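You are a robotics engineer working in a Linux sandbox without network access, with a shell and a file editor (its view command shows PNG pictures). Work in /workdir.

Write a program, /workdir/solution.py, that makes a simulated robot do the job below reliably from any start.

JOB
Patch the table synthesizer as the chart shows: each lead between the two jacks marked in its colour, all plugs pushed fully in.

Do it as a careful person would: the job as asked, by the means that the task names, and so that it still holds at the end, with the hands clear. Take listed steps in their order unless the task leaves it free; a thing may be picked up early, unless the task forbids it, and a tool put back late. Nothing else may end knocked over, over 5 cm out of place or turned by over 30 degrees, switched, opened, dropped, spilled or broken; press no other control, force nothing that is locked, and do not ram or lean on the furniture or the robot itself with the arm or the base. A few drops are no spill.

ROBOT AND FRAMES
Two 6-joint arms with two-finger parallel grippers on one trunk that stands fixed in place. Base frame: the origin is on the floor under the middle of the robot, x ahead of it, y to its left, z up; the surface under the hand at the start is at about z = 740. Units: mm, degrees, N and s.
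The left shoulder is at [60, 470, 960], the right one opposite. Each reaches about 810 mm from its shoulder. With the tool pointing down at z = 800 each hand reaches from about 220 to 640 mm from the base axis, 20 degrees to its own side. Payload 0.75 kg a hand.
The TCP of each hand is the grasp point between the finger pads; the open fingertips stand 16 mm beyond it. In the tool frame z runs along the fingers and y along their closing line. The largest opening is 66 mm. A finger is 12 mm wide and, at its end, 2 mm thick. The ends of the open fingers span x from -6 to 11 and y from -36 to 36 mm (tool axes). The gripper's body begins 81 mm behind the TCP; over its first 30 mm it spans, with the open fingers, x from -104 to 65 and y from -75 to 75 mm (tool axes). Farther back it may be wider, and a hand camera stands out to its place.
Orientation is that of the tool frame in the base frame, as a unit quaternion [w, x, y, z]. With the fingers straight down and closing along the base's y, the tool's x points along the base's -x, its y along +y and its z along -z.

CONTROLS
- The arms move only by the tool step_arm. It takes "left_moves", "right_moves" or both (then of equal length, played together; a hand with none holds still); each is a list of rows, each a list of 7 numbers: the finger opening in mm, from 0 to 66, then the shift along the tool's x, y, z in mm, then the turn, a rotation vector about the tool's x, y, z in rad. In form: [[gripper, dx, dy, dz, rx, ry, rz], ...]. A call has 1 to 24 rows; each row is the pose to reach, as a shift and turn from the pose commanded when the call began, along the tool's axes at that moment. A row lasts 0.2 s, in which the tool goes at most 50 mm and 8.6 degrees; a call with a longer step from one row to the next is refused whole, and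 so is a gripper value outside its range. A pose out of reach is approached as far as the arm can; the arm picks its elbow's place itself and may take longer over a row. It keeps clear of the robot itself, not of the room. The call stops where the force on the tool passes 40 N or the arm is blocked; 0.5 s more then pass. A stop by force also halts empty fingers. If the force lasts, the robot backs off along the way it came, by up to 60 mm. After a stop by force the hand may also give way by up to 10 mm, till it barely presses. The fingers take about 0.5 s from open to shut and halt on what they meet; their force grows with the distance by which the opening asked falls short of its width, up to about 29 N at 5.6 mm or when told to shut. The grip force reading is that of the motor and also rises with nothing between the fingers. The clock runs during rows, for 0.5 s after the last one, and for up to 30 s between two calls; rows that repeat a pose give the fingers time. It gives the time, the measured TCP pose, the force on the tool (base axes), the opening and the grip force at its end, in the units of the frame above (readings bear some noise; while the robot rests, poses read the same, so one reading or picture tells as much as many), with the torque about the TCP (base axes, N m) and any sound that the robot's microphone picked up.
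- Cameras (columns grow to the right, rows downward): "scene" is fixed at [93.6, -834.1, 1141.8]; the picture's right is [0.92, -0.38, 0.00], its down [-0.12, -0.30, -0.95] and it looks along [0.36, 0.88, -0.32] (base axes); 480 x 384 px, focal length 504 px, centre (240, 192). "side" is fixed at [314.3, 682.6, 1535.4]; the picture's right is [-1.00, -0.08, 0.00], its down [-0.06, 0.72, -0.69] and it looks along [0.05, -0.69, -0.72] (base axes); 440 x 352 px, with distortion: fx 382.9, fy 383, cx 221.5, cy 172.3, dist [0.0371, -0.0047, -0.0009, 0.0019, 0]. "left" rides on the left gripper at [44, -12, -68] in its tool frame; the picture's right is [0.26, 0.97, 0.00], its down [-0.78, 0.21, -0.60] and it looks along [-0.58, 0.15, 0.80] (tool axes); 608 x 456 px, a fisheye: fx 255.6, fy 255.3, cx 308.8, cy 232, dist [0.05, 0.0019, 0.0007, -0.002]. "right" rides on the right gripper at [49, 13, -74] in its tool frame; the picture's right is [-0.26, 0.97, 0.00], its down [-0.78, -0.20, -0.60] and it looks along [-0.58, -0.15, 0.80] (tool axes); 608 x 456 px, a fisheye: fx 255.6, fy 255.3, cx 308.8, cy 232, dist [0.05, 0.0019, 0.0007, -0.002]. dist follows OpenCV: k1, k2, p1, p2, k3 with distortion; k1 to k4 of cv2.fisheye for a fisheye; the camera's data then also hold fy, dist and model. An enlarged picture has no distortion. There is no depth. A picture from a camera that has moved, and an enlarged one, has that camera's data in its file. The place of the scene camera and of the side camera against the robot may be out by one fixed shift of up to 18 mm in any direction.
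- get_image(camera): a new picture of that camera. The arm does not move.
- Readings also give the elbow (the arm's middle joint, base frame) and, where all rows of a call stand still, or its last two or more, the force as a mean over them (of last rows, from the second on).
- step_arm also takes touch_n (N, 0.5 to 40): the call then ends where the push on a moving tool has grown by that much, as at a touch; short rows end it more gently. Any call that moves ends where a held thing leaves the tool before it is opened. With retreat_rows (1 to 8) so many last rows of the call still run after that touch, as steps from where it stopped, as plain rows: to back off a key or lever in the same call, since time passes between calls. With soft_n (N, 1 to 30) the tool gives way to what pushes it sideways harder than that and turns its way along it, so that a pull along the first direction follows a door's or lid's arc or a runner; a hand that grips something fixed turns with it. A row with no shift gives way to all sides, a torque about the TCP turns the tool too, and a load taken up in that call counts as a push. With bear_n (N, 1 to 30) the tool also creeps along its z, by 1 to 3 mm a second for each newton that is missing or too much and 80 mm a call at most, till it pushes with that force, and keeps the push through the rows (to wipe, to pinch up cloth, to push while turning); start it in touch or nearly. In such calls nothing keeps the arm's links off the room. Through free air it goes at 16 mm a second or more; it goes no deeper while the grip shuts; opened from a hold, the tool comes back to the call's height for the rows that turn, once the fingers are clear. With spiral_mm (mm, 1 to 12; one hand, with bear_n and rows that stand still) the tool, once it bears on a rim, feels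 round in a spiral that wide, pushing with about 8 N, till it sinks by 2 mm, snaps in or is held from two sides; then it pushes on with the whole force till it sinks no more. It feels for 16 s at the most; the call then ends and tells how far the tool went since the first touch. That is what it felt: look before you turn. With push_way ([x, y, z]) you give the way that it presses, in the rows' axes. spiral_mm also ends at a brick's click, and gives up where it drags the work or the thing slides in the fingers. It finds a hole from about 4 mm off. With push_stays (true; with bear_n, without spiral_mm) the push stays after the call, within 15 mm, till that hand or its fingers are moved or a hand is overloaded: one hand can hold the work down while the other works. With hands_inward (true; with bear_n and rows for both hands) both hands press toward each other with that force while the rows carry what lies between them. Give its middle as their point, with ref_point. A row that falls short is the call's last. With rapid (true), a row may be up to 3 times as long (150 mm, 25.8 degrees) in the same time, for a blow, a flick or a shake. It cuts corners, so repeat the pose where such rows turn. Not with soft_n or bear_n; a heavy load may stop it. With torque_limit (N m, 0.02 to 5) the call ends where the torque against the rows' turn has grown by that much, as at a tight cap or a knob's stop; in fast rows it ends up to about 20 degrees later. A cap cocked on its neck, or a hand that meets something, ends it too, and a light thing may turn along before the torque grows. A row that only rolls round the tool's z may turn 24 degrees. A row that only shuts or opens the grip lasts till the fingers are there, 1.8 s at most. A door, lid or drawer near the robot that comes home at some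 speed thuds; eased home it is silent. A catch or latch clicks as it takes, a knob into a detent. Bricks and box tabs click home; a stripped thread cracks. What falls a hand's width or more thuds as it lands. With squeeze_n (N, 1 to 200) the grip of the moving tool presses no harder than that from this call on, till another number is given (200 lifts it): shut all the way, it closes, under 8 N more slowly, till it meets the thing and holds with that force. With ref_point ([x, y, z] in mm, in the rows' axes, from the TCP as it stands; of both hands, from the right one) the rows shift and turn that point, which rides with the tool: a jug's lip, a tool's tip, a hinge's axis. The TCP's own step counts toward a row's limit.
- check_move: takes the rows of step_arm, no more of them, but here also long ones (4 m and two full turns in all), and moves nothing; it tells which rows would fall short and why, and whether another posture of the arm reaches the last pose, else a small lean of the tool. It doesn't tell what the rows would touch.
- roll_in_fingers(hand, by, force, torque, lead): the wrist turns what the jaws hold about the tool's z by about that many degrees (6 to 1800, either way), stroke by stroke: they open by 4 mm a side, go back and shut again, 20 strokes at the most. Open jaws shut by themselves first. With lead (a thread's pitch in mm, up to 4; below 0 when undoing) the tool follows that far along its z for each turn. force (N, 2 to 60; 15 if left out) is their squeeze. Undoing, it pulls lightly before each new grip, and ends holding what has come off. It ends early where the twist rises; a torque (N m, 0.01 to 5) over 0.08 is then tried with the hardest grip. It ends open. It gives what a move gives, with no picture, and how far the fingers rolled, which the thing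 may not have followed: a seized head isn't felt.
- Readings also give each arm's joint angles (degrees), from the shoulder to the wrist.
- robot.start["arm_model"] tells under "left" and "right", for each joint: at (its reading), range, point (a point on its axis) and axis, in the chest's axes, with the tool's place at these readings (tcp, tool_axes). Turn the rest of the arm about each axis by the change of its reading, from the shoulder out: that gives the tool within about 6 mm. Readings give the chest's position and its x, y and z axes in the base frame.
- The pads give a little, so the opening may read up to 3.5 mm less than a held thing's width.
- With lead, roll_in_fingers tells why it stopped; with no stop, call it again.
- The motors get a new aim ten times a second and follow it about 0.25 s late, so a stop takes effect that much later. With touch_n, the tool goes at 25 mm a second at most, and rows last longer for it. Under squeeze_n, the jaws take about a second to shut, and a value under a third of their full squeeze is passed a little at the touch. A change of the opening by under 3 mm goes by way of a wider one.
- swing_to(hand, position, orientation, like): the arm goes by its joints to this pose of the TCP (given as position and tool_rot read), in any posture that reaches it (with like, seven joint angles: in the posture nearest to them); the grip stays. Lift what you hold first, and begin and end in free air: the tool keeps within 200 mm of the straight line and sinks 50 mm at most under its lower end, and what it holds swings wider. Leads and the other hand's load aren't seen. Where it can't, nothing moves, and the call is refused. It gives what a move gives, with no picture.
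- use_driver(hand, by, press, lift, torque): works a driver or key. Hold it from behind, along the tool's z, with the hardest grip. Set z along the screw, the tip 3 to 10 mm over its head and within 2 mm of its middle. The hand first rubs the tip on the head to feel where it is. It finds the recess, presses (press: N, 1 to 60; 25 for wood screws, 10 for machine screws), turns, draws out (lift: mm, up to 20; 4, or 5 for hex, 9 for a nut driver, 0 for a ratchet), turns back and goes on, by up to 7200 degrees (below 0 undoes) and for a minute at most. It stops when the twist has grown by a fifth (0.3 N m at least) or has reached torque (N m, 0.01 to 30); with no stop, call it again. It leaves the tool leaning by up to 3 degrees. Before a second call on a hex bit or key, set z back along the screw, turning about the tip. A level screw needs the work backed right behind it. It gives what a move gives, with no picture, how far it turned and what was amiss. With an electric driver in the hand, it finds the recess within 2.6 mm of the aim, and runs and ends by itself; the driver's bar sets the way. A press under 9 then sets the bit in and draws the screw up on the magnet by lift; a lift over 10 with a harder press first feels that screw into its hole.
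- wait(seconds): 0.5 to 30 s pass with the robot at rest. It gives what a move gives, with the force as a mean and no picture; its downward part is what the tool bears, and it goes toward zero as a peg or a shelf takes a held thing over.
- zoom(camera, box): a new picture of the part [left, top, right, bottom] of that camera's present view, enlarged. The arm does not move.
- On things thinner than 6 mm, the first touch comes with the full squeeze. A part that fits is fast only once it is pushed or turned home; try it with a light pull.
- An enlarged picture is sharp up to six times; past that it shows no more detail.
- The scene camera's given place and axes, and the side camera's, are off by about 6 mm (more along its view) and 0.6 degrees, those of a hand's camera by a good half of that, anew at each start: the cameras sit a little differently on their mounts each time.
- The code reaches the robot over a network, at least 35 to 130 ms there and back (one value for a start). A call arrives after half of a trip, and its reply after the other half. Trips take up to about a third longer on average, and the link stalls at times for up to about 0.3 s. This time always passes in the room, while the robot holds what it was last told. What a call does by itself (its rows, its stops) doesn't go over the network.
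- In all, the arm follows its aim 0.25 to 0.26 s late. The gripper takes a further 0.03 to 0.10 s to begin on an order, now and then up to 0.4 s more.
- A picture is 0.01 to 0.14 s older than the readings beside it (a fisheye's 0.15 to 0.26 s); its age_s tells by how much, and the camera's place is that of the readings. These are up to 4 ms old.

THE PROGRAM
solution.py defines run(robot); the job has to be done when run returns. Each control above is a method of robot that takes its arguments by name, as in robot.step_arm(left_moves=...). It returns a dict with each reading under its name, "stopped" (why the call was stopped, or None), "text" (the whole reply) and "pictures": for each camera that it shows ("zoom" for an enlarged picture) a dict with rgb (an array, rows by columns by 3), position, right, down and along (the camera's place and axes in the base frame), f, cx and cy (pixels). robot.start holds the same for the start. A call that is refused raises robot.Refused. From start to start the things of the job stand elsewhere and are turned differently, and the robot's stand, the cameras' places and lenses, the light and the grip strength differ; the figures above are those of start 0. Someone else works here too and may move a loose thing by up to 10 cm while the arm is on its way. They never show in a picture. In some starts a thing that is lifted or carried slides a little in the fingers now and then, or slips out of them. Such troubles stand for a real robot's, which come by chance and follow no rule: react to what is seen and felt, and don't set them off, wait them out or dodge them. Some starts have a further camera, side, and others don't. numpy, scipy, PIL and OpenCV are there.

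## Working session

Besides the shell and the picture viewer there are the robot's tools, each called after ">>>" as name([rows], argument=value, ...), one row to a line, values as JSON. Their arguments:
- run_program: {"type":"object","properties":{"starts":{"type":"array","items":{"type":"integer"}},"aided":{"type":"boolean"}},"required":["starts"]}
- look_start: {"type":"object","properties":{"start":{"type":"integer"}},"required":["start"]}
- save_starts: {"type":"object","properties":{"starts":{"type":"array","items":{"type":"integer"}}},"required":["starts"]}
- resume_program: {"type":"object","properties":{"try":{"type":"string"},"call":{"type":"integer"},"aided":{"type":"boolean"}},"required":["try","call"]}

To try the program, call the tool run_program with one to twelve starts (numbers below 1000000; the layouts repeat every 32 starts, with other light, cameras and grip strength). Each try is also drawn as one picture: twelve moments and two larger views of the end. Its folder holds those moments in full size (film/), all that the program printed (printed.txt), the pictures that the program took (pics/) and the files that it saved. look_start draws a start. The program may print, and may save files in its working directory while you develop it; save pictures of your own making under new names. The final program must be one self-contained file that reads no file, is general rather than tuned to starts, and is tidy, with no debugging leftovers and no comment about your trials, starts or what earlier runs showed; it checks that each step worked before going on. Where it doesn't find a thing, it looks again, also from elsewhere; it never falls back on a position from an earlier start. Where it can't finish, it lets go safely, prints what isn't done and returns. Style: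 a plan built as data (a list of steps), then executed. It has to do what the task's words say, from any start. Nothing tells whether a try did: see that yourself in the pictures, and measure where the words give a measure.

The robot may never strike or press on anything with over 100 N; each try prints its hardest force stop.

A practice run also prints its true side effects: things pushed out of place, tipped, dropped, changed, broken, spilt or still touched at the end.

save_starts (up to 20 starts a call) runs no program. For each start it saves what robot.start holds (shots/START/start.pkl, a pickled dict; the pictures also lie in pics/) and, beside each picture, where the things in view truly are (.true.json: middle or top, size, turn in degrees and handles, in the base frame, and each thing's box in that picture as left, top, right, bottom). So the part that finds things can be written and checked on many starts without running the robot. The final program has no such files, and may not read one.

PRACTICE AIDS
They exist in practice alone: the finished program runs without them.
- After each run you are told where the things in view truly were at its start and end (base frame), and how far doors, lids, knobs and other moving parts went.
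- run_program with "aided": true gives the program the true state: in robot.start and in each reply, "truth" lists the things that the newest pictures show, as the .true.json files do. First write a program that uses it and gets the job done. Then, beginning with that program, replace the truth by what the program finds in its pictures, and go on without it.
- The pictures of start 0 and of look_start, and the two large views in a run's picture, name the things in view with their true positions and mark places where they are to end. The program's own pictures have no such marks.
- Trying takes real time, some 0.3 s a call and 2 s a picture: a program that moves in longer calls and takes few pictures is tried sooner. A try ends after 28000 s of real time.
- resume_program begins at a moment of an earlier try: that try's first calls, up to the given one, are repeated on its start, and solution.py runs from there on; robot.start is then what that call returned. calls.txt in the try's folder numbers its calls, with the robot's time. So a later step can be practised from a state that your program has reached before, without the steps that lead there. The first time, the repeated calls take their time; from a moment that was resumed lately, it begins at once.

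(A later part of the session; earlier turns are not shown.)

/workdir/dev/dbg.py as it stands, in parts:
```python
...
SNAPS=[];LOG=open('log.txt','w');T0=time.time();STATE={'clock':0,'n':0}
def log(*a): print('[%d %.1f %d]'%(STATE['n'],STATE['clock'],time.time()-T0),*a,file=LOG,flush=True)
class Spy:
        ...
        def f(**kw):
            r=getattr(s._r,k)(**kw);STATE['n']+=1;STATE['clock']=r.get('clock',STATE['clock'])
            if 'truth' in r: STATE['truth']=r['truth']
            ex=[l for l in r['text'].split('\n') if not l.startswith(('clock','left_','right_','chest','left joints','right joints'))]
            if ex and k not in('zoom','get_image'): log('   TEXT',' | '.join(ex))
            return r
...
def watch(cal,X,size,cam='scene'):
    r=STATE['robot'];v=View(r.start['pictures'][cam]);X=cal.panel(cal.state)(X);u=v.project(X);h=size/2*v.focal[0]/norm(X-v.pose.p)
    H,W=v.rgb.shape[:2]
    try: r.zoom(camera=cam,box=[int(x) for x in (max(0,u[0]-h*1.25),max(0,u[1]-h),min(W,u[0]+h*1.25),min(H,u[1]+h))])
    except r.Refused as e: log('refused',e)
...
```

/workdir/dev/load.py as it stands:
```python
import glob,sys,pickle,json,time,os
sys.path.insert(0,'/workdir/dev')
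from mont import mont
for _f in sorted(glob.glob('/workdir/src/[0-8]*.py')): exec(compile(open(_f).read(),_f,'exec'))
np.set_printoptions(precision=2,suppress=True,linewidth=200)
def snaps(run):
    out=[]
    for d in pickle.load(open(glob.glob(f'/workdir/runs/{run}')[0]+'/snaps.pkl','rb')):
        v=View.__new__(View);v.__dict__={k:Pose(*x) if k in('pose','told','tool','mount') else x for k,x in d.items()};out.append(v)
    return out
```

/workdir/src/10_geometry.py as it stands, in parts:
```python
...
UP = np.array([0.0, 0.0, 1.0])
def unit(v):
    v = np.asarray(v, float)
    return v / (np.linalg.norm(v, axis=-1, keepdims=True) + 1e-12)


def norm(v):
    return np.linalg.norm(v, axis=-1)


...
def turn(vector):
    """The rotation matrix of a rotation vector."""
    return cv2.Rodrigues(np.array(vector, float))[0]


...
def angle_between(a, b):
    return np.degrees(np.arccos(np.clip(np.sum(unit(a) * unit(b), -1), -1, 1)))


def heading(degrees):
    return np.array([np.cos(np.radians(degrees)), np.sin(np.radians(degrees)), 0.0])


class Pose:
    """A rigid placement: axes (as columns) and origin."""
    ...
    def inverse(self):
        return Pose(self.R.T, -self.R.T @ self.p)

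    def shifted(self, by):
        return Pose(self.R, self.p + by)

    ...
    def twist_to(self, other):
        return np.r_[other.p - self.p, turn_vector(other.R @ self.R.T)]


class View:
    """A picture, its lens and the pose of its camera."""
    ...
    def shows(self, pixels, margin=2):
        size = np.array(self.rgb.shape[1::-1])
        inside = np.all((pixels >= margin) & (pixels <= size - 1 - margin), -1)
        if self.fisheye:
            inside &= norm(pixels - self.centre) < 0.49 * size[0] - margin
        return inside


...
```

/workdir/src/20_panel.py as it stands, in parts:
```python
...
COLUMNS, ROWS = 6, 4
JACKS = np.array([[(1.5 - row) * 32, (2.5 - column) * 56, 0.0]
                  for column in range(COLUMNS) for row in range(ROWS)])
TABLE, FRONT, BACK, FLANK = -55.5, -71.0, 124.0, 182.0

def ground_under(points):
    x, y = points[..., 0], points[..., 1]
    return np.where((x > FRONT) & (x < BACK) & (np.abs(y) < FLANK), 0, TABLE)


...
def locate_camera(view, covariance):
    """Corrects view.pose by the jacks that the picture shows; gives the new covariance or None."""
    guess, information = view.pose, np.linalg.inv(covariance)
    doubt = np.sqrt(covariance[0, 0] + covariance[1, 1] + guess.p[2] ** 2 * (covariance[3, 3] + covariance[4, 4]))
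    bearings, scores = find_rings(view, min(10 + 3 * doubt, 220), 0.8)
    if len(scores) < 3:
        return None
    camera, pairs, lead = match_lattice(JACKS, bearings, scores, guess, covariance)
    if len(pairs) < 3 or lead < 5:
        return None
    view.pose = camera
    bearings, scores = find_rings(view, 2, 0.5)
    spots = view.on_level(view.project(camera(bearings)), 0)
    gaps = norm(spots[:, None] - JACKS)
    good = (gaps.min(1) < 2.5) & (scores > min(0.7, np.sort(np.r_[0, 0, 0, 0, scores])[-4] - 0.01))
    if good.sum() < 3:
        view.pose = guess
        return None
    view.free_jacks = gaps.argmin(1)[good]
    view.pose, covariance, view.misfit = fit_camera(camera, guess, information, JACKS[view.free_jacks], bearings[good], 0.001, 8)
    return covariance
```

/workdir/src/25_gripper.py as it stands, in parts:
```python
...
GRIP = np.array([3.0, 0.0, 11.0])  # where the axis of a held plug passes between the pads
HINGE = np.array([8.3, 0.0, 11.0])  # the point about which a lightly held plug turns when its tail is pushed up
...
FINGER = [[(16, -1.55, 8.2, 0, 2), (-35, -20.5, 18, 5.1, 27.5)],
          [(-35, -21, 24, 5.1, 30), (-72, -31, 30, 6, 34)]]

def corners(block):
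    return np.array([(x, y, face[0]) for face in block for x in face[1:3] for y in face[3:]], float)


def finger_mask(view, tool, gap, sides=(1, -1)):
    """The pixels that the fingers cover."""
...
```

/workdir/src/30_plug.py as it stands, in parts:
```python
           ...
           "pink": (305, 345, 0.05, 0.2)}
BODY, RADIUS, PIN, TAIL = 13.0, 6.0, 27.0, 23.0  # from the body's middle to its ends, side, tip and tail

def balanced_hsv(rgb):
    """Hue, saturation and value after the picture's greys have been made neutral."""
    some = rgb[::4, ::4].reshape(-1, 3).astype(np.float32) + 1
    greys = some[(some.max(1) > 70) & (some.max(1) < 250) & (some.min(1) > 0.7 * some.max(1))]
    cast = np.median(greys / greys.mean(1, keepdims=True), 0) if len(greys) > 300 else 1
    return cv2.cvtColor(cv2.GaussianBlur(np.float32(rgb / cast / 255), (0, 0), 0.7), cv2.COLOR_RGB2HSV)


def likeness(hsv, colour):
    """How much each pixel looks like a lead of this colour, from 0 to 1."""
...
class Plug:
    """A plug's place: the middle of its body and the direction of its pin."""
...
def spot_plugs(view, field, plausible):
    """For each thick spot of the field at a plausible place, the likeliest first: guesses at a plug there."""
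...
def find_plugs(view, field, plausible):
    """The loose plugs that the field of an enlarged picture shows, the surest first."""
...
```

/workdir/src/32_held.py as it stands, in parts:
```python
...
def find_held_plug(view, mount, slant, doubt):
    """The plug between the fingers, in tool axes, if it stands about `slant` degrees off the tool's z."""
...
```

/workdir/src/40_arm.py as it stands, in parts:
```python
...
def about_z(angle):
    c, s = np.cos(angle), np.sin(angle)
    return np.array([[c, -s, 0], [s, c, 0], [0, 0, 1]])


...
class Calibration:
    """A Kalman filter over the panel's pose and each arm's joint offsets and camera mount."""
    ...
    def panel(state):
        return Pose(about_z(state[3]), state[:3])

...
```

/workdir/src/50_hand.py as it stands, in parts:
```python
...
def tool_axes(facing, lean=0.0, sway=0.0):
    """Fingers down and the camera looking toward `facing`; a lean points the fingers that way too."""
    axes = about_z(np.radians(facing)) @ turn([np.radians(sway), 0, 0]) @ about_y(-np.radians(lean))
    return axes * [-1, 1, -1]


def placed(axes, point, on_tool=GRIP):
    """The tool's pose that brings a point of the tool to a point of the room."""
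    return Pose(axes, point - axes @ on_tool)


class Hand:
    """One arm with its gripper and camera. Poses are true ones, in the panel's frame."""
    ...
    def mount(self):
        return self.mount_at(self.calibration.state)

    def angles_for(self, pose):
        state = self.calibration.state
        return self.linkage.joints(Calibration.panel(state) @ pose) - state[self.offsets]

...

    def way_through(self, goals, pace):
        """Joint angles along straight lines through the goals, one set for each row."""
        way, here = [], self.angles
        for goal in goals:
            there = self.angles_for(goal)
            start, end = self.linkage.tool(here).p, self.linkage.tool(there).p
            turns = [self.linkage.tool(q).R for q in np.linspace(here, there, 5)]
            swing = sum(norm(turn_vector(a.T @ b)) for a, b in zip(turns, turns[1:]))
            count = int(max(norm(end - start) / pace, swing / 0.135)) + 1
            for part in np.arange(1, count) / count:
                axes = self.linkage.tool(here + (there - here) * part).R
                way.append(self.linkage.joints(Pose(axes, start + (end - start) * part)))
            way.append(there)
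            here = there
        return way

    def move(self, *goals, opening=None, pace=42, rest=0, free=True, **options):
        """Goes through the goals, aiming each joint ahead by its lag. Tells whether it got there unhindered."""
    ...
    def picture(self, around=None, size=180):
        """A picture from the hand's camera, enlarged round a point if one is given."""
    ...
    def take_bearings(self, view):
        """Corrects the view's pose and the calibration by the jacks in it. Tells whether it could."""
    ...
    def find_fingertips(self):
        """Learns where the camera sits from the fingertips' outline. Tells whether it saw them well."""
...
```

```bash
cd /workdir && python3 - <<'E'
p='src/25_gripper.py';s=open(p).read()
s=s.replace('''

def corners(block)''','''# The rest of the hand as balls (x, y, z, radius): its rail, its bracket and its wrist.
HOUSING = np.array([(x, y, -91, 10) for x in (-22, 0, 22) for y in range(-68, 69, 17)]
                   + [(x, y, -100, 14) for x in (-50, -75, -98) for y in (-18, 18)] + [(0, 0, -150, 50), (0, 0, -220, 55)])


def corners(block)''',1)
s+='''def hand_balls(gap, mount):
    """The whole hand as balls (x, y, z, radius); those of the fingers are mere points."""
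    faces = np.r_[np.linspace(*FINGER[0], 8), np.linspace(*FINGER[1], 4)[1:]]
    fingers = [(x, side * (y + gap / 2), face[0], 0) for face in faces for x in np.linspace(*face[1:3], 3)
               for y in face[3:] for side in (1, -1)]
    return np.r_[fingers, HOUSING, [(*mount([0, 0, -7]), 16)]]


'''
open(p,'w').write(s)
p='src/20_panel.py';s=open(p).read()
s=s.replace('''    if len(scores) < 3:
        return None''','''    needed = 1 if doubt < 3 else 3 if doubt < 30 else 6
    if len(scores) < needed:
        return None''').replace('len(pairs) < 3 or lead','len(pairs) < needed or lead').replace('good.sum() < 3','good.sum() < needed')
s=s.replace('''TABLE, FRONT''','''KNOBS = JACKS[::ROWS] + [39, 0, 0]
TABLE, FRONT''',1)
open(p,'w').write(s)
E
cat > src/60_bench.py <<'E'
# ---------------------------------------------------------------- choosing poses

SLANT = 40  # the angle between the fingers and a plug that is ready to go in
SLANTS = (25, 50)  # the range of that angle that will do
BEHIND = 4  # how far the middle of a held plug is to lie behind the hinge
AJAR = 21  # the opening with which the fingers go round a plug
OVERHEAD = 150  # above the loops of the seated leads


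def slant_of(held):
    return np.degrees(np.arctan2(held.axis[0], held.axis[2]))


def held_at(slant):
    axis = np.array([np.sin(np.radians(slant)), 0, np.cos(np.radians(slant))])
    return Plug(HINGE - BEHIND * axis, axis)


def upright(held, facing, point):
    """The tool's pose that stands the held plug upright with its tip at this point."""
    axes = tool_axes(facing, slant_of(held))
    return placed(turn(np.cross(axes @ held.axis, -UP)) @ axes, point, held.at(PIN))


def seated_in(jack):
    return Plug(JACKS[jack] + BODY * UP, -UP)


def cheapest(options):
    """Of (cost, choice) pairs, the one of least cost; (inf, None) where none will do."""
    return min([(np.inf, None), *options], key=lambda option: option[0])


class Bench:
    """What stands where, and which poses of a hand keep clear of it."""

    def __init__(self):
        self.seated = {}  # jack: colour
        self.loose = {}  # colour: plugs, as last seen
        self.chart = None

    def crowding(self, hand, poses, gap, but=None):
        """How badly the hand would be hemmed in at each of these poses."""
        balls = hand_balls(gap, hand.mount)
        points = np.array([pose(balls[:, :3]) for pose in poses])
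        beyond = np.maximum([FRONT, -FLANK, -999] - points, points - [BACK, FLANK, 0])
        solid = np.minimum(points[..., 2] - TABLE, norm(np.maximum(beyond, 0)) + np.minimum(beyond.max(-1), 0))
        margins = balls[:, 3] + np.clip((8 - balls[:, 2]) / 5, -2, 8)
        cost = np.max(np.maximum(margins - solid, 0), 1) ** 2
        rods = [(knob, UP, 5, 11, 0.5) for knob in KNOBS]
        rods += [(plug.at(-9), plug.axis, 18, RADIUS, 0.15) for plugs in self.loose.values() for plug in plugs
                 if but is None or norm(plug.middle - but.middle) > 9]
        rods += [(JACKS[jack], UP, *shape) for jack in self.seated for shape in ((23, RADIUS + 1, 0.5), (36, 3, 0.1), (65, 6, 0.005))]
        for foot, way, length, radius, weight in rods:
            if norm(foot - points[:, 0]).min() < 150:
                offsets = points - foot
                distance = norm(offsets - np.clip(offsets @ way, 0, length)[..., None] * way) - radius
                cost += weight * np.max(np.maximum(np.maximum(margins, 3) - distance, 0), 1) ** 2
        return cost

    def best_of(self, hand, options, gap, but=None):
        """Of (cost, pose, choice) triples, the cost and choice of the best one within reach."""
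        options = [(cost + hand.strain(pose), pose, choice) for cost, pose, choice in options]
        options = [option for option in options if np.isfinite(option[0])]
        crowding = self.crowding(hand, [option[1] for option in options], gap, but) if options else []
        return cheapest((cost + more, choice) for (cost, _, choice), more in zip(options, crowding))

    def outlook(self, hand, target, facing, lean, distance):
        """A pose that shows the target in the free part of the picture, about as asked."""
        eye = hand.mount.p + distance * unit([-0.13, 0, 1])
        options = [((turned ** 2 + 2 * leaned ** 2 + 2 * sway ** 2) / 300,
                    placed(tool_axes(facing + turned, lean + leaned, sway), np.array(target, float), eye))
                   for turned in (-20, 0, 20) for leaned in (-24, -12, 0, 12, 24) for sway in (-24, -12, 0, 12, 24)]
        return cheapest((cost + hand.strain(pose), pose) for cost, pose in options)[1]

    def grasp(self, hand, plug):
        """The cost and the pose of the best grip on a plug, with its pin on the camera's side."""
        tips = np.array([(x, y, 16) for x in (-1.5, 8.2) for y in (-8, 8)])
        options = []
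        for tilt in range(0, 50, 8):
            for way in np.linspace(0, 360, 1 + tilt // 2, endpoint=False):
                fingers = heading(way) * np.sin(np.radians(tilt)) - UP * np.cos(np.radians(tilt))
                slant, across = angle_between(fingers, plug.axis), unit(np.cross(fingers, plug.axis))
                if not SLANT - 6 < slant < 115:
                    continue
                axes = np.column_stack([np.cross(across, fingers), across, fingers])
                for skewed, aside in ((0, 0), (0, -2.5), (0, 2.5), (-0.17, 0), (0.17, 0)):
                    pose = placed(axes @ about_z(skewed), plug.middle + aside * across, held_at(slant).middle)
                    ground = min(ground_under(plug.middle), plug.middle[2] - RADIUS)
                    back = max(ground + 0.5 - pose(tips)[:, 2].min(), 0) / -fingers[2]
                    cost = (tilt / 22) ** 2 + back ** 2 + abs(aside) / 6 + 10 * abs(skewed) + 2.5 * (slant > SLANT + 6)
                    pose = pose.shifted(-back * fingers)
                    if back < 3.5:
                        options.append((cost, pose, pose))
        return self.best_of(hand, options, AJAR, plug)

    def facing(self, hand, held, jack):
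        """The cost and the facing with which the hand best seats the held plug in this jack."""
        bottom = JACKS[jack] - (PIN - BODY) * UP
        return self.best_of(hand, [(((facing + 15 * hand.side) / 50) ** 2, upright(held, facing, bottom), facing)
                                   for facing in range(-120, 121, 6)], AJAR - 3)

    def ledge(self, hand, anchor):
        """The best place on the synthesizer's front edge for turning the held plug."""
        options = []
        for y in range(-154, 155, 14):
            edge = np.array([FRONT, y, 0])
            cost = abs(y - hand.pose.p[1]) / 50 + sum(6 * (norm(JACKS[jack] - edge) < 32) for jack in self.seated)
            if anchor is not None:
                cost += max(norm(JACKS[anchor] - edge) - 150, 0) / 8
            options.append((cost, placed(tool_axes(0, 20), edge + [-14, 0, -30]), edge))
        return self.best_of(hand, options, 12)[1]


E
python3 - <<'E'
p='/workdir/src/50_hand.py';s=open(p).read()
s=s.replace('''    def way_through''','''    def strain(self, pose):
        """A cost for the arm's posture at this pose; infinite where it is out of reach."""
        q = self.angles_for(pose)
        low, high = self.linkage.limits.T
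        ease = np.degrees(min(3 * min(*(q - low), *(high - q)) - 0.1, q[2] - 0.42, q[4] - 0.25, 1.6 - abs(q[3])))
        return max(12 - ease, 0) ** 2 / 25 if ease > 0 else np.inf

    def way_through''',1)
open(p,'w').write(s)
E
cat > src/70_job.py <<'E'
# ---------------------------------------------------------------- the job

class Setback(Exception):
    """A step did not work out."""


class Job:
    def __init__(self, robot):
        self.calibration, self.bench = Calibration(), Bench()
        self.calibration.state[:3] = 450, 0, 740 - TABLE
        self.hands = [Hand(robot, name, self.calibration) for name in ("left", "right")]
        self.parked, self.chart = set(), {}

    # ------------------------------------------------------------ getting about

    def travel(self, hand, *goals, height=OVERHEAD, **options):
        """Goes up to this height, across, and down through the goals."""
        def raised(pose):
            return pose.shifted(UP * max(height - pose(GRIP)[2], 0))

        near = norm((hand.pose.p - goals[0].p)[:2]) < 40
        if not hand.move(*([] if near else [raised(hand.pose), raised(goals[0])]), *goals, rest=1, **options):
            raise Setback(f"the {hand.name} hand was stopped on its way")

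    def park(self, hand):
        if hand not in self.parked:
            aside = Pose(tool_axes(10 * hand.side), [340, 450 * hand.side, 990])
            self.travel(hand, Calibration.panel(self.calibration.state).inverse() @ aside)
            self.parked.add(hand)

    def use(self, hand):
        """Makes room for this hand."""
        self.park(self.other(hand))
        self.parked.discard(hand)

    def other(self, hand):
        return self.hands[hand is self.hands[0]]

    def look(self, hand, x, y, facing, lean, distance, **options):
        """A picture of a place; y and the facing count toward the hand's own side."""
        pose = self.bench.outlook(hand, (x, y * hand.side, 0), facing * hand.side, lean, distance)
        if pose is not None:
            self.use(hand)
            self.travel(hand, pose, **options)
        return hand.picture()

    # ------------------------------------------------------------ finding things

    def find_panel(self, hand, **options):
        """Looks for the jacks where they were, and else wherever they have got to."""
        for look in ((-10, 20, -10, 20, 290), (-30, 120, -10, 10, 320), (30, -60, -20, 30, 320), (-90, 0, 0, 5, 300)):
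            view = self.look(hand, *look, **options)
            if hand.take_bearings(view) and len(view.free_jacks) > 2:
                return
            known = self.calibration.covariance.copy()
            self.calibration.covariance[:4, :4] += np.diag(np.square([60, 60, 0.5, 0.2]))
            view.pose = hand.pose @ hand.mount
            if hand.take_bearings(view):
                return
            self.calibration.covariance = known
        raise Setback("the synthesizer's jacks are not to be seen")

    def calibrate(self, hand):
        self.find_panel(hand, opening=50)
        fingers = bearings = 0
        for look in ((0, 30, 0, 20, 240), (0, 60, -60, 5, 200), (0, 70, 40, 15, 190), (-10, 30, -25, 42, 150)):
            bearings += hand.take_bearings(self.look(hand, *look, height=0))
            fingers = fingers or hand.find_fingertips()
        if not fingers or bearings < 2:
            raise Setback(f"the {hand.name} hand could not be measured against the panel")

    def may_be_plug(self, view, spot):
        """Whether a loose plug could lie at this spot, with nothing else on the line of sight to it."""
        others = [*(KNOBS + 7 * UP), *(JACKS[jack] + z * UP for jack in self.bench.seated for z in (7, 20))]
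        return (-230 < spot[0] < 320 and abs(spot[1]) < 520
                and norm(np.cross(others - spot, unit(spot - view.pose.p))).min() > 8)

    def fields(self, hand, view, colours):
        hsv, hidden = balanced_hsv(view.rgb), finger_mask(view, view.pose @ hand.mount.inverse(), hand.gap)
        hidden |= ~view.shows(np.stack(np.indices(hidden.shape)[::-1], -1))
        return {colour: np.where(hidden, np.float32("nan"), likeness(hsv, colour)) for colour in colours}

    def plugs_near(self, hand, spot, colour):
        """The plugs of this colour in an enlarged picture of a spot. Notes their neighbours too."""
        distance = norm(spot - hand.pose(hand.mount.p))
        view = hand.picture(spot, int(np.clip(80 * hand.lens.focal[0] / distance, 70, 200)))
        found = {name: find_plugs(view, field, lambda point: self.may_be_plug(view, point))
                 for name, field in self.fields(hand, view, COLOURS).items()}
        self.bench.loose = {name: [plug for plug in plugs if plug.support > 0.55] for name, plugs in found.items()}
        return found[colour]

    def search(self, colour, hand):
        """Finds a loose plug of this colour and the hand to take it with."""
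        side, front, back, outer = (50, 275, 90, 0, 230), (-75, 90, 0, 3, 240), (90, 90, 0, 15, 260), (50, 420, 90, 0, 260)
        looks = [front, side, back] if colour in self.moved else [side, front, back]
        looks = [(hand, look) for look in looks] + [(self.other(hand), look) for look in looks]
        for hand, look in looks + [(hand, outer) for hand in self.hands]:
            view = self.look(hand, *look, opening=66)
            if look in (front, back):
                hand.take_bearings(view)
            spots = spot_plugs(view, self.fields(hand, view, [colour])[colour], lambda spot: self.may_be_plug(view, spot))
            options, seen = [], []
            for spot, _ in spots[:4]:
                if any(norm(np.cross(spot - plug.middle, unit(spot - view.pose.p))) < 15 for plug in seen):
                    continue
                for plug in self.plugs_near(hand, spot, colour):
                    if plug.support > 0.55:
                        seen.append(plug)
                        options += [(self.bench.grasp(taker, plug)[0] + 10 * (1 - plug.support) + self.detour(taker, colour)
                                     + (taker is not hand), (taker, plug)) for taker in self.hands]
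                if len(seen) >= len(self.open_jacks(colour)):
                    break
            cost, choice = cheapest(options)
            if choice:
                return choice
        raise Setback(f"no loose {colour} plug was found within reach")

    def open_jacks(self, colour):
        return [jack for jack in self.chart[colour] if jack not in self.bench.seated]

    def anchor(self, colour):
        """The jack that holds this lead's other plug, if any."""
        return next((jack for jack in self.chart[colour] if jack in self.bench.seated), None)

    def jack_for(self, hand, colour):
        """The open jack of this colour that suits the hand best; None if it reaches none."""
        options = [(self.bench.facing(hand, held_at(SLANT), jack)[0], jack) for jack in self.open_jacks(colour)]
        rival = min(self.bench.facing(self.other(hand), held_at(SLANT), jack)[0] for _, jack in options)
        return cheapest((cost - hand.side * JACKS[jack, 1] / 10, jack) for cost, jack in options if cost < rival + 25)[1]

    def detour(self, hand, colour):
        return 25 * (self.jack_for(hand, colour) is None)

    # ------------------------------------------------------------ handling plugs

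    def pick(self, hand, plug, colour):
        """Grips the plug and lifts it. Gives the angle at which it lies in the fingers."""
        self.use(hand)
        for _ in range(4):
            pose = self.bench.grasp(hand, plug)[1]
            if pose is None:
                raise Setback(f"the {colour} plug is out of reach")
            standoff = pose.shifted(-32 * pose.R[:, 2])
            off = hand.pose.twist_to(standoff)
            if norm(off[:3]) < 12 and norm(off[3:]) < 0.35:
                break
            self.travel(hand, standoff.shifted(25 * UP), standoff, opening=32)
            plug = cheapest((norm(near.middle - plug.middle) - 40 * near.support, near)
                            for near in self.plugs_near(hand, plug.middle, colour))[1]
            if plug is None:
                raise Setback(f"the {colour} plug is not where it was seen")
        hand.move(pose.shifted(-18 * pose.R[:, 2]), opening=AJAR, pace=12)
        hand.move(pose, pace=8, free=False)
        hand.move(opening=0)
        self.moved.add(colour)
        self.bench.loose[colour] = [near for near in self.bench.loose[colour] if near is not plug]
        hand.move(hand.pose.shifted(25 * UP - 10 * pose.R[:, 2]), pace=20)
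        self.check_grip(hand)
        return angle_between(pose.R[:, 2], plug.axis)

    def check_grip(self, hand):
        if not 9 < hand.gap < 12.8:
            raise Setback(f"the fingers stand {hand.gap} mm apart, which is not a plug")

    def carry_to_front(self, hand, pose):
        """Takes the held plug to a pose before the synthesizer, round its corner, trailing the lead."""
        here = hand.pose
        way = [here.shifted(UP * max(ground_under(here.p) + 85 - here(GRIP)[2], 0))]
        if here.p[0] > FRONT and abs(here.p[1]) > FLANK:
            side = np.sign(here.p[1])
            way.append(placed(tool_axes(35 * side, 5), [FRONT - 5, side * (FLANK + 45), 35]))
        self.travel(hand, *way, pose, height=0, pace=30)

    def turn_plug(self, hand, colour):
        """Loosens the grip and wipes the plug's tail over the front edge, so that its pin swings down."""
        edge = self.bench.ledge(hand, self.anchor(colour))
        if edge is None:
            raise Setback("the synthesizer's front edge is out of reach")

        def at(x, z):
            return placed(tool_axes(0, 20), edge + [x, 0, z])

        self.carry_to_front(hand, at(-13, 35))
        self.check_bearings(hand, at(-13, 35))
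        self.check_grip(hand)
        hand.move(at(-12, 12), squeeze_n=4, rest=1)
        hand.move(at(-11, -3), at(-9, -12), at(-7, -21), at(-4.5, -22), pace=6, free=False)
        hand.move(at(-16, -20), squeeze_n=200, pace=6)
        hand.move(at(-20, 50))

    def check_bearings(self, hand, pose):
        """Makes sure that the hand is at this pose, even if the synthesizer has been moved."""
        if not hand.take_bearings(hand.picture()):
            self.find_panel(hand)
            self.travel(hand, pose)

    def held_plug(self, hand, slant):
        self.check_grip(hand)
        view = hand.picture(hand.pose(HINGE), 170)
        held = find_held_plug(view, hand.mount, slant, 10)
        if held.support < 0.45:
            held = max(held, find_held_plug(view, hand.mount, 70, 25), key=lambda plug: plug.support)
        if held.support < 0.33:
            raise Setback("no plug shows between the fingers")
        return held

    def insert(self, hand, held, jack):
        """Pushes the held plug home in this jack."""
        facing = self.bench.facing(hand, held, jack)[1]
        if facing is None:
            raise Setback("the jack is out of reach")

        def at(height):
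            return upright(held, facing, JACKS[jack] + height * UP)

        self.travel(hand, at(45), height=100, pace=30)
        self.check_bearings(hand, at(45))
        for _ in range(5):
            hand.move(at(9), pace=15, rest=1)
            hand.take_bearings(hand.picture())
            held = self.held_plug(hand, slant_of(held))
            if not SLANTS[0] - 5 < slant_of(held) < SLANTS[1] + 4:
                raise Setback("the plug has turned in the fingers")
            hand.move(at(4), pace=4)
            hand.move(at(-6), pace=3, free=False)
            if hand.pose(held.at(PIN))[2] < -3:
                for depth in (17, 21):
                    hand.move(at(-depth), pace=4, free=False)
                    if "snap" in hand.reply["text"]:
                        return
        raise Setback("the plug would not go in")

    def let_go(self, hand):
        hand.move(opening=AJAR)
        back = hand.pose.shifted(-55 * hand.pose.R[:, 2])
        hand.move(back, back.shifted(40 * UP), pace=25)

    def lay_down(self, hand, slant, y):
        """Lays the held plug on the table before the synthesizer."""
        pose = placed(tool_axes(0, 10), [FRONT - 35, y, TABLE + 8 + 23 * max(np.cos(np.radians(slant - 10)), 0)])
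        self.carry_to_front(hand, pose.shifted(70 * UP))
        hand.move(pose, pace=15, free=False)
        self.let_go(hand)

    def pass_across(self, hand, slant):
        """Lays the held plug as far toward the other hand as this one reaches."""
        places = hand.side * np.arange(-150, 151, 10)
        strains = [[taker.strain(placed(tool_axes(0, 10), [FRONT - 35, y, TABLE])) for y in places] for taker in self.hands]
        middle = Calibration.panel(self.calibration.state).inverse()([350, -15 * hand.side, 0])[1]
        y = cheapest((strain + abs(y - middle) / 10, y) for y, strain in zip(places, strains[hand is self.hands[1]]))[1]
        self.lay_down(hand, slant, y)

    def plug_in(self, colour):
        """Seats one more plug of this lead."""
        for _ in range(3):
            hand, plug = self.search(colour, self.nearest[colour])
            self.active = self.nearest[colour] = hand
            slant = self.pick(hand, plug, colour)
            jack = self.jack_for(hand, colour)
            if jack is not None:
                break
            self.pass_across(hand, slant)
            self.nearest[colour] = self.other(hand)
        else:
            raise Setback(f"the {colour} plug could not be passed to a hand that reaches its jack")
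        held = held_at(slant) if slant > SLANTS[1] else self.held_plug(hand, slant)
        for _ in range(2):
            if slant_of(held) > SLANTS[1]:
                self.turn_plug(hand, colour)
                held = self.held_plug(hand, SLANT)
        self.insert(hand, held, jack)
        self.bench.seated[jack] = colour
        self.let_go(hand)

    def recover(self):
        """Frees the working hand of whatever it holds."""
        hand = self.active
        if 3 < hand.gap < AJAR - 2 and hand.pose(GRIP)[2] > 0:
            hand.move(hand.pose.shifted(60 * UP), squeeze_n=200)
            self.lay_down(hand, 50, np.clip(hand.pose.p[1] + 40 * hand.side, -150, 150))
        else:
            hand.move(hand.pose.shifted(-20 * UP), squeeze_n=200, free=False)
            self.let_go(hand)


E
sed -i 's/^BODY, RADIUS, PIN/COLOURS = [*PALETTE, "black"]\nBODY, RADIUS, PIN/' src/30_plug.py
cat >> dev/dbg.py <<'E'
def fmt(x):
    if isinstance(x,Plug): return 'Plug(%s %s th%.0f s%.2f)'%(x.middle.round(1),x.axis,slant_of(x),x.support)
    if isinstance(x,Hand): return x.name[0]
    if isinstance(x,Pose): return 'Pose(%s z%s)'%(x.p.round(),x.R[:,2])
    if isinstance(x,(list,tuple)): return '['+', '.join(map(fmt,x))+']'
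    if isinstance(x,float): return '%.1f'%x
    return str(x)
def trace(cls,*names,enter=False):
    for n in names:
        def w(f,n=n):
            def g(s,*a,**k):
                if enter: log('>>',n,fmt(a))
                t=time.process_time();r=f(s,*a,**k);log('<<',n,fmt(a),'->',fmt(r),'cpu %.2f'%(time.process_time()-t));return r
            return g
        setattr(cls,n,w(getattr(cls,n)))
trace(Job,'plug_in','search','pick','turn_plug','insert','pass_across','recover','find_panel',enter=True)
trace(Job,'plugs_near','held_plug');trace(Bench,'grasp','ledge');trace(Hand,'find_fingertips')
def dump():
    def plain(x): return (x.R,x.p) if isinstance(x,Pose) else x
    with open('snaps.pkl','ab') as f:
        for v in SNAPS:
            d={k:plain(x) for k,x in v.__dict__.items()};d['rgb']=cv2.imencode('.jpg',v.rgb,[1,97,cv2.IMWRITE_JPEG_SAMPLING_FACTOR,cv2.IMWRITE_JPEG_SAMPLING_FACTOR_444])[1];pickle.dump(d,f)
    SNAPS.clear()
E
cat > dev/f1.py <<'E'
CH={'red':(0,8),'yellow':(1,12),'pink':(3,5),'green':(6,9),'blue':(11,16),'purple':(7,17),'black':(19,20),'orange':(15,21)}
def experiment(robot):
    job=Job(robot);L,R=job.hands;job.chart=CH;job.moved=set()
    job.nearest={c:L if c in('yellow','pink','blue','black') else R for c in CH}
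    for h in (L,R):
        job.calibrate(h);log('seen',h.seen,h.mount.p,job.calibration.state[:4])
        STATE['tag']='chart'
        job.travel(h,job.bench.outlook(h,(250,0,50),-12*h.side,48,380),opening=66,height=0);v=h.picture();h.take_bearings(v);h.picture([250,0,50],200)
        STATE['tag']=None
    for c in list(CH)[:N]:
        STATE['tag']=c;fails=0
        while job.open_jacks(c) and fails<3:
            try: job.plug_in(c)
            except Setback as e: log('SETBACK',e);print(c,e);fails+=1;job.recover()
            watch(job.calibration,[0,0,0],520);dump()
    print(job.bench.seated)
    for h in (L,R): job.park(h)
def run(robot):
    try: experiment(Spy(robot))
    except Exception: log(traceback.format_exc());print('EXC')
    dump()
N=2
E
python3 - <<'E'
p='/workdir/dev/load.py';s=open(p).read()
s=s[:s.index('def snaps')]+'''def snaps(run,want=lambda d:True):
    out=[];ds=[]
    with open(glob.glob(f'/workdir/runs/{run}')[0]+'/snaps.pkl','rb') as f:
        while True:
            try: d=pickle.load(f)
            except EOFError: break
            ds+=d if isinstance(d,list) else [d]
    for d in ds:
        if not want(d): continue
        v=View.__new__(View);v.__dict__={k:Pose(*x) if k in('pose','told','tool','mount') else x for k,x in d.items()};out.append(v)
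        if v.rgb.ndim<3: v.rgb=cv2.imdecode(v.rgb,1)
    return out
'''
open(p,'w').write(s)
E
dev/mk.sh dev/f1.py; df -h /workdir | tail -1
```

```text
/dev/vda        252G  2.3G   79G   3% /
```

>>> run_program(starts=[14,2,29,31])

```text
start 14: the program ran to its end; ended at 346 s after 320 calls; force stops 0; side effects: none; picture: runs/012_start14/film.png
truly, at the start (base frame, mm): red patch lead middle [432.0, -313.0, 744.0]; red plug middle [394.0, -225.0, 746.0], turned -165.0 degrees; red plug middle [429.0, -217.0, 746.0], turned -168.0 degrees; yellow patch lead middle [458.0, 392.0, 745.0]; yellow plug middle [409.0, 316.0, 746.0], turned -39.0 degrees; yellow plug middle [444.0, 298.0, 747.0], turned -28.0 degrees; pink patch lead middle [537.0, 297.0, 743.0]; pink plug middle [580.0, 210.0, 746.0], turned 142.0 degrees; pink plug middle [611.0, 233.0, 746.0], turned -155.0 degrees; green patch lead middle [338.0, -338.0, 743.0]; green plug middle [304.0, -247.0, 746.0], turned 29.0 degrees; green plug middle [342.0, -241.0, 746.0], turned 177.0 degrees; purple patch lead middle [558.0, -352.0, 743.0]; purple plug middle [583.0, -258.0, 746.0], turned 130.0 degrees; purple plug middle [617.0, -275.0, 746.0], turned -5.0 degrees; blue patch lead middle [342.0, 365.0, 743.0]
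truly, at the end (base frame, mm): red patch lead middle [378.0, -66.0, 813.0]; red plug middle [379.0, -176.0, 763.0], turned 17.0 degrees; red plug middle [282.0, 3.0, 761.0], turned 2.0 degrees; yellow patch lead middle [408.0, 217.0, 860.0]; yellow plug middle [415.0, 205.0, 764.0], turned 73.0 degrees; yellow plug middle [401.0, 157.0, 807.0], turned 51.0 degrees; pink patch lead middle [537.0, 297.0, 743.0]; pink plug middle [580.0, 210.0, 746.0], turned 142.0 degrees; pink plug middle [611.0, 233.0, 746.0], turned -155.0 degrees; green patch lead middle [338.0, -338.0, 743.0]; green plug middle [304.0, -247.0, 746.0], turned 29.0 degrees; green plug middle [342.0, -241.0, 746.0], turned 177.0 degrees; purple patch lead middle [558.0, -352.0, 743.0]; purple plug middle [583.0, -258.0, 746.0], turned 130.0 degrees; purple plug middle [617.0, -275.0, 746.0], turned -5.0 degrees; blue patch lead middle [342.0, 364.0, 743.0]
red the fingers stand 7.6 mm apart, which is not a plug
red the plug would not go in
red the plug would not go in
yellow the plug would not go in
yellow no loose yellow plug was found within reach
yellow no loose yellow plug was found within reach
{1: 'yellow'}

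start 2: the program ran to its end; ended at 385 s after 346 calls; force stops 0; side effects: none; picture: runs/012_start2/film.png
truly, at the start (base frame, mm): red patch lead middle [494.0, -340.0, 743.0]; red plug middle [444.0, -259.0, 746.0], turned 140.0 degrees; red plug middle [479.0, -243.0, 746.0], turned 46.0 degrees; yellow patch lead middle [457.0, 396.0, 743.0]; yellow plug middle [447.0, 300.0, 746.0], turned 54.0 degrees; yellow plug middle [484.0, 303.0, 746.0], turned 121.0 degrees; pink patch lead middle [650.0, 288.0, 743.0]; pink plug middle [629.0, 194.0, 746.0], turned 13.0 degrees; pink plug middle [666.0, 192.0, 746.0], turned 160.0 degrees; green patch lead middle [388.0, -327.0, 743.0]; green plug middle [364.0, -233.0, 746.0], turned 24.0 degrees; green plug middle [402.0, -231.0, 746.0], turned 172.0 degrees; purple patch lead middle [668.0, -315.0, 743.0]; purple plug middle [616.0, -233.0, 746.0], turned 177.0 degrees; purple plug middle [652.0, -219.0, 746.0], turned 42.0 degrees; blue patch lead middle [362.0, 337.0, 743.0]
truly, at the end (base frame, mm): red patch lead middle [411.0, -102.0, 813.0]; red plug middle [333.0, -30.0, 746.0], turned -111.0 degrees; red plug middle [493.0, -182.0, 766.0], turned -137.0 degrees; yellow patch lead middle [391.0, 104.0, 808.0]; yellow plug middle [350.0, 181.0, 746.0], turned 15.0 degrees; yellow plug middle [451.0, 147.0, 808.0], turned 170.0 degrees; pink patch lead middle [650.0, 288.0, 743.0]; pink plug middle [629.0, 194.0, 746.0], turned 13.0 degrees; pink plug middle [666.0, 192.0, 746.0], turned 160.0 degrees; green patch lead middle [388.0, -327.0, 743.0]; green plug middle [364.0, -233.0, 746.0], turned 24.0 degrees; green plug middle [402.0, -231.0, 746.0], turned 172.0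 degrees; purple patch lead middle [668.0, -315.0, 743.0]; purple plug middle [616.0, -233.0, 746.0], turned 177.0 degrees; purple plug middle [652.0, -219.0, 746.0], turned 42.0 degrees; blue patch lead middle [362.0, 337.0, 743.0]
red the plug would not go in
red the plug would not go in
red the plug would not go in
yellow the plug would not go in
yellow the plug would not go in
yellow the fingers stand 0.0 mm apart, which is not a plug
{1: 'yellow'}

start 29: the program ran to its end; ended at 337 s after 343 calls; force stops 0; side effects: none; picture: runs/012_start29/film.png
truly, at the start (base frame, mm): red patch lead middle [427.0, -453.0, 743.0]; red plug middle [422.0, -357.0, 746.0], turned 33.0 degrees; red plug middle [459.0, -362.0, 746.0], turned 12.0 degrees; yellow patch lead middle [457.0, 298.0, 743.0]; yellow plug middle [440.0, 202.0, 746.0], turned 34.0 degrees; yellow plug middle [478.0, 203.0, 746.0], turned 134.0 degrees; pink patch lead middle [691.0, 259.0, 743.0]; pink plug middle [657.0, 168.0, 746.0], turned 6.0 degrees; pink plug middle [695.0, 162.0, 746.0], turned 152.0 degrees; green patch lead middle [306.0, -395.0, 742.0]; green plug middle [336.0, -303.0, 746.0], turned -29.0 degrees; green plug middle [369.0, -322.0, 746.0], turned -29.0 degrees; purple patch lead middle [658.0, -430.0, 743.0]; purple plug middle [610.0, -346.0, 746.0], turned 174.0 degrees; purple plug middle [647.0, -334.0, 746.0], turned 39.0 degrees; blue patch lead middle [352.0, 298.0, 743.0]
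truly, at the end (base frame, mm): red patch lead middle [427.0, -189.0, 812.0]; red plug middle [355.0, -116.0, 746.0], turned -109.0 degrees; red plug middle [501.0, -274.0, 766.0], turned -144.0 degrees; yellow patch lead middle [396.0, 147.0, 754.0]; yellow plug middle [343.0, 53.0, 746.0], turned -54.0 degrees; yellow plug middle [505.0, 114.0, 749.0], turned 23.0 degrees; pink patch lead middle [691.0, 259.0, 743.0]; pink plug middle [657.0, 168.0, 746.0], turned 6.0 degrees; pink plug middle [695.0, 162.0, 746.0], turned 152.0 degrees; green patch lead middle [306.0, -395.0, 742.0]; green plug middle [336.0, -303.0, 746.0], turned -29.0 degrees; green plug middle [369.0, -322.0, 746.0], turned -29.0 degrees; purple patch lead middle [658.0, -430.0, 743.0]; purple plug middle [610.0, -346.0, 746.0], turned 174.0 degrees; purple plug middle [647.0, -334.0, 746.0], turned 39.0 degrees; blue patch lead middle [352.0, 298.0, 743.0]
red the plug would not go in
red the plug would not go in
red the plug would not go in
yellow the plug would not go in
yellow the plug would not go in
yellow the plug would not go in
{}

start 31: the program ran to its end; ended at 330 s after 308 calls; force stops 0; side effects: none; picture: runs/012_start31/film.png
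truly, at the start (base frame, mm): red patch lead middle [398.0, -349.0, 743.0]; red plug middle [397.0, -252.0, 746.0], turned 118.0 degrees; red plug middle [434.0, -259.0, 746.0], turned 9.0 degrees; yellow patch lead middle [316.0, 233.0, 743.0]; yellow plug middle [305.0, 137.0, 746.0], turned 156.0 degrees; yellow plug middle [342.0, 141.0, 746.0], turned 114.0 degrees; pink patch lead middle [615.0, 359.0, 743.0]; pink plug middle [600.0, 263.0, 746.0], turned 18.0 degrees; pink plug middle [638.0, 265.0, 746.0], turned 164.0 degrees; green patch lead middle [299.0, -325.0, 743.0]; green plug middle [311.0, -229.0, 746.0], turned 2.0 degrees; green plug middle [347.0, -241.0, 746.0], turned 150.0 degrees; purple patch lead middle [619.0, -324.0, 743.0]; purple plug middle [561.0, -247.0, 746.0], turned -179.0 degrees; purple plug middle [595.0, -230.0, 746.0], turned 46.0 degrees; blue patch lead middle [286.0, 306.0, 745.0]
truly, at the end (base frame, mm): red patch lead middle [427.0, -103.0, 840.0]; red plug middle [370.0, -35.0, 762.0], turned -121.0 degrees; red plug middle [473.0, -199.0, 763.0], turned -153.0 degrees; yellow patch lead middle [324.0, 79.0, 756.0]; yellow plug middle [350.0, 140.0, 749.0], turned 47.0 degrees; yellow plug middle [374.0, 107.0, 746.0], turned -9.0 degrees; pink patch lead middle [615.0, 359.0, 743.0]; pink plug middle [600.0, 263.0, 746.0], turned 18.0 degrees; pink plug middle [638.0, 265.0, 746.0], turned 164.0 degrees; green patch lead middle [299.0, -325.0, 743.0]; green plug middle [311.0, -229.0, 746.0], turned 2.0 degrees; green plug middle [347.0, -241.0, 746.0], turned 150.0 degrees; purple patch lead middle [619.0, -324.0, 743.0]; purple plug middle [561.0, -247.0, 746.0], turned -179.0 degrees; purple plug middle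 [595.0, -230.0, 746.0], turned 46.0 degrees; blue patch lead middle [401.0, 214.0, 743.0]
red the fingers stand 8.4 mm apart, which is not a plug
red the plug would not go in
red the plug would not go in
yellow the plug would not go in
yellow the plug would not go in
yellow the plug would not go in
{}
```

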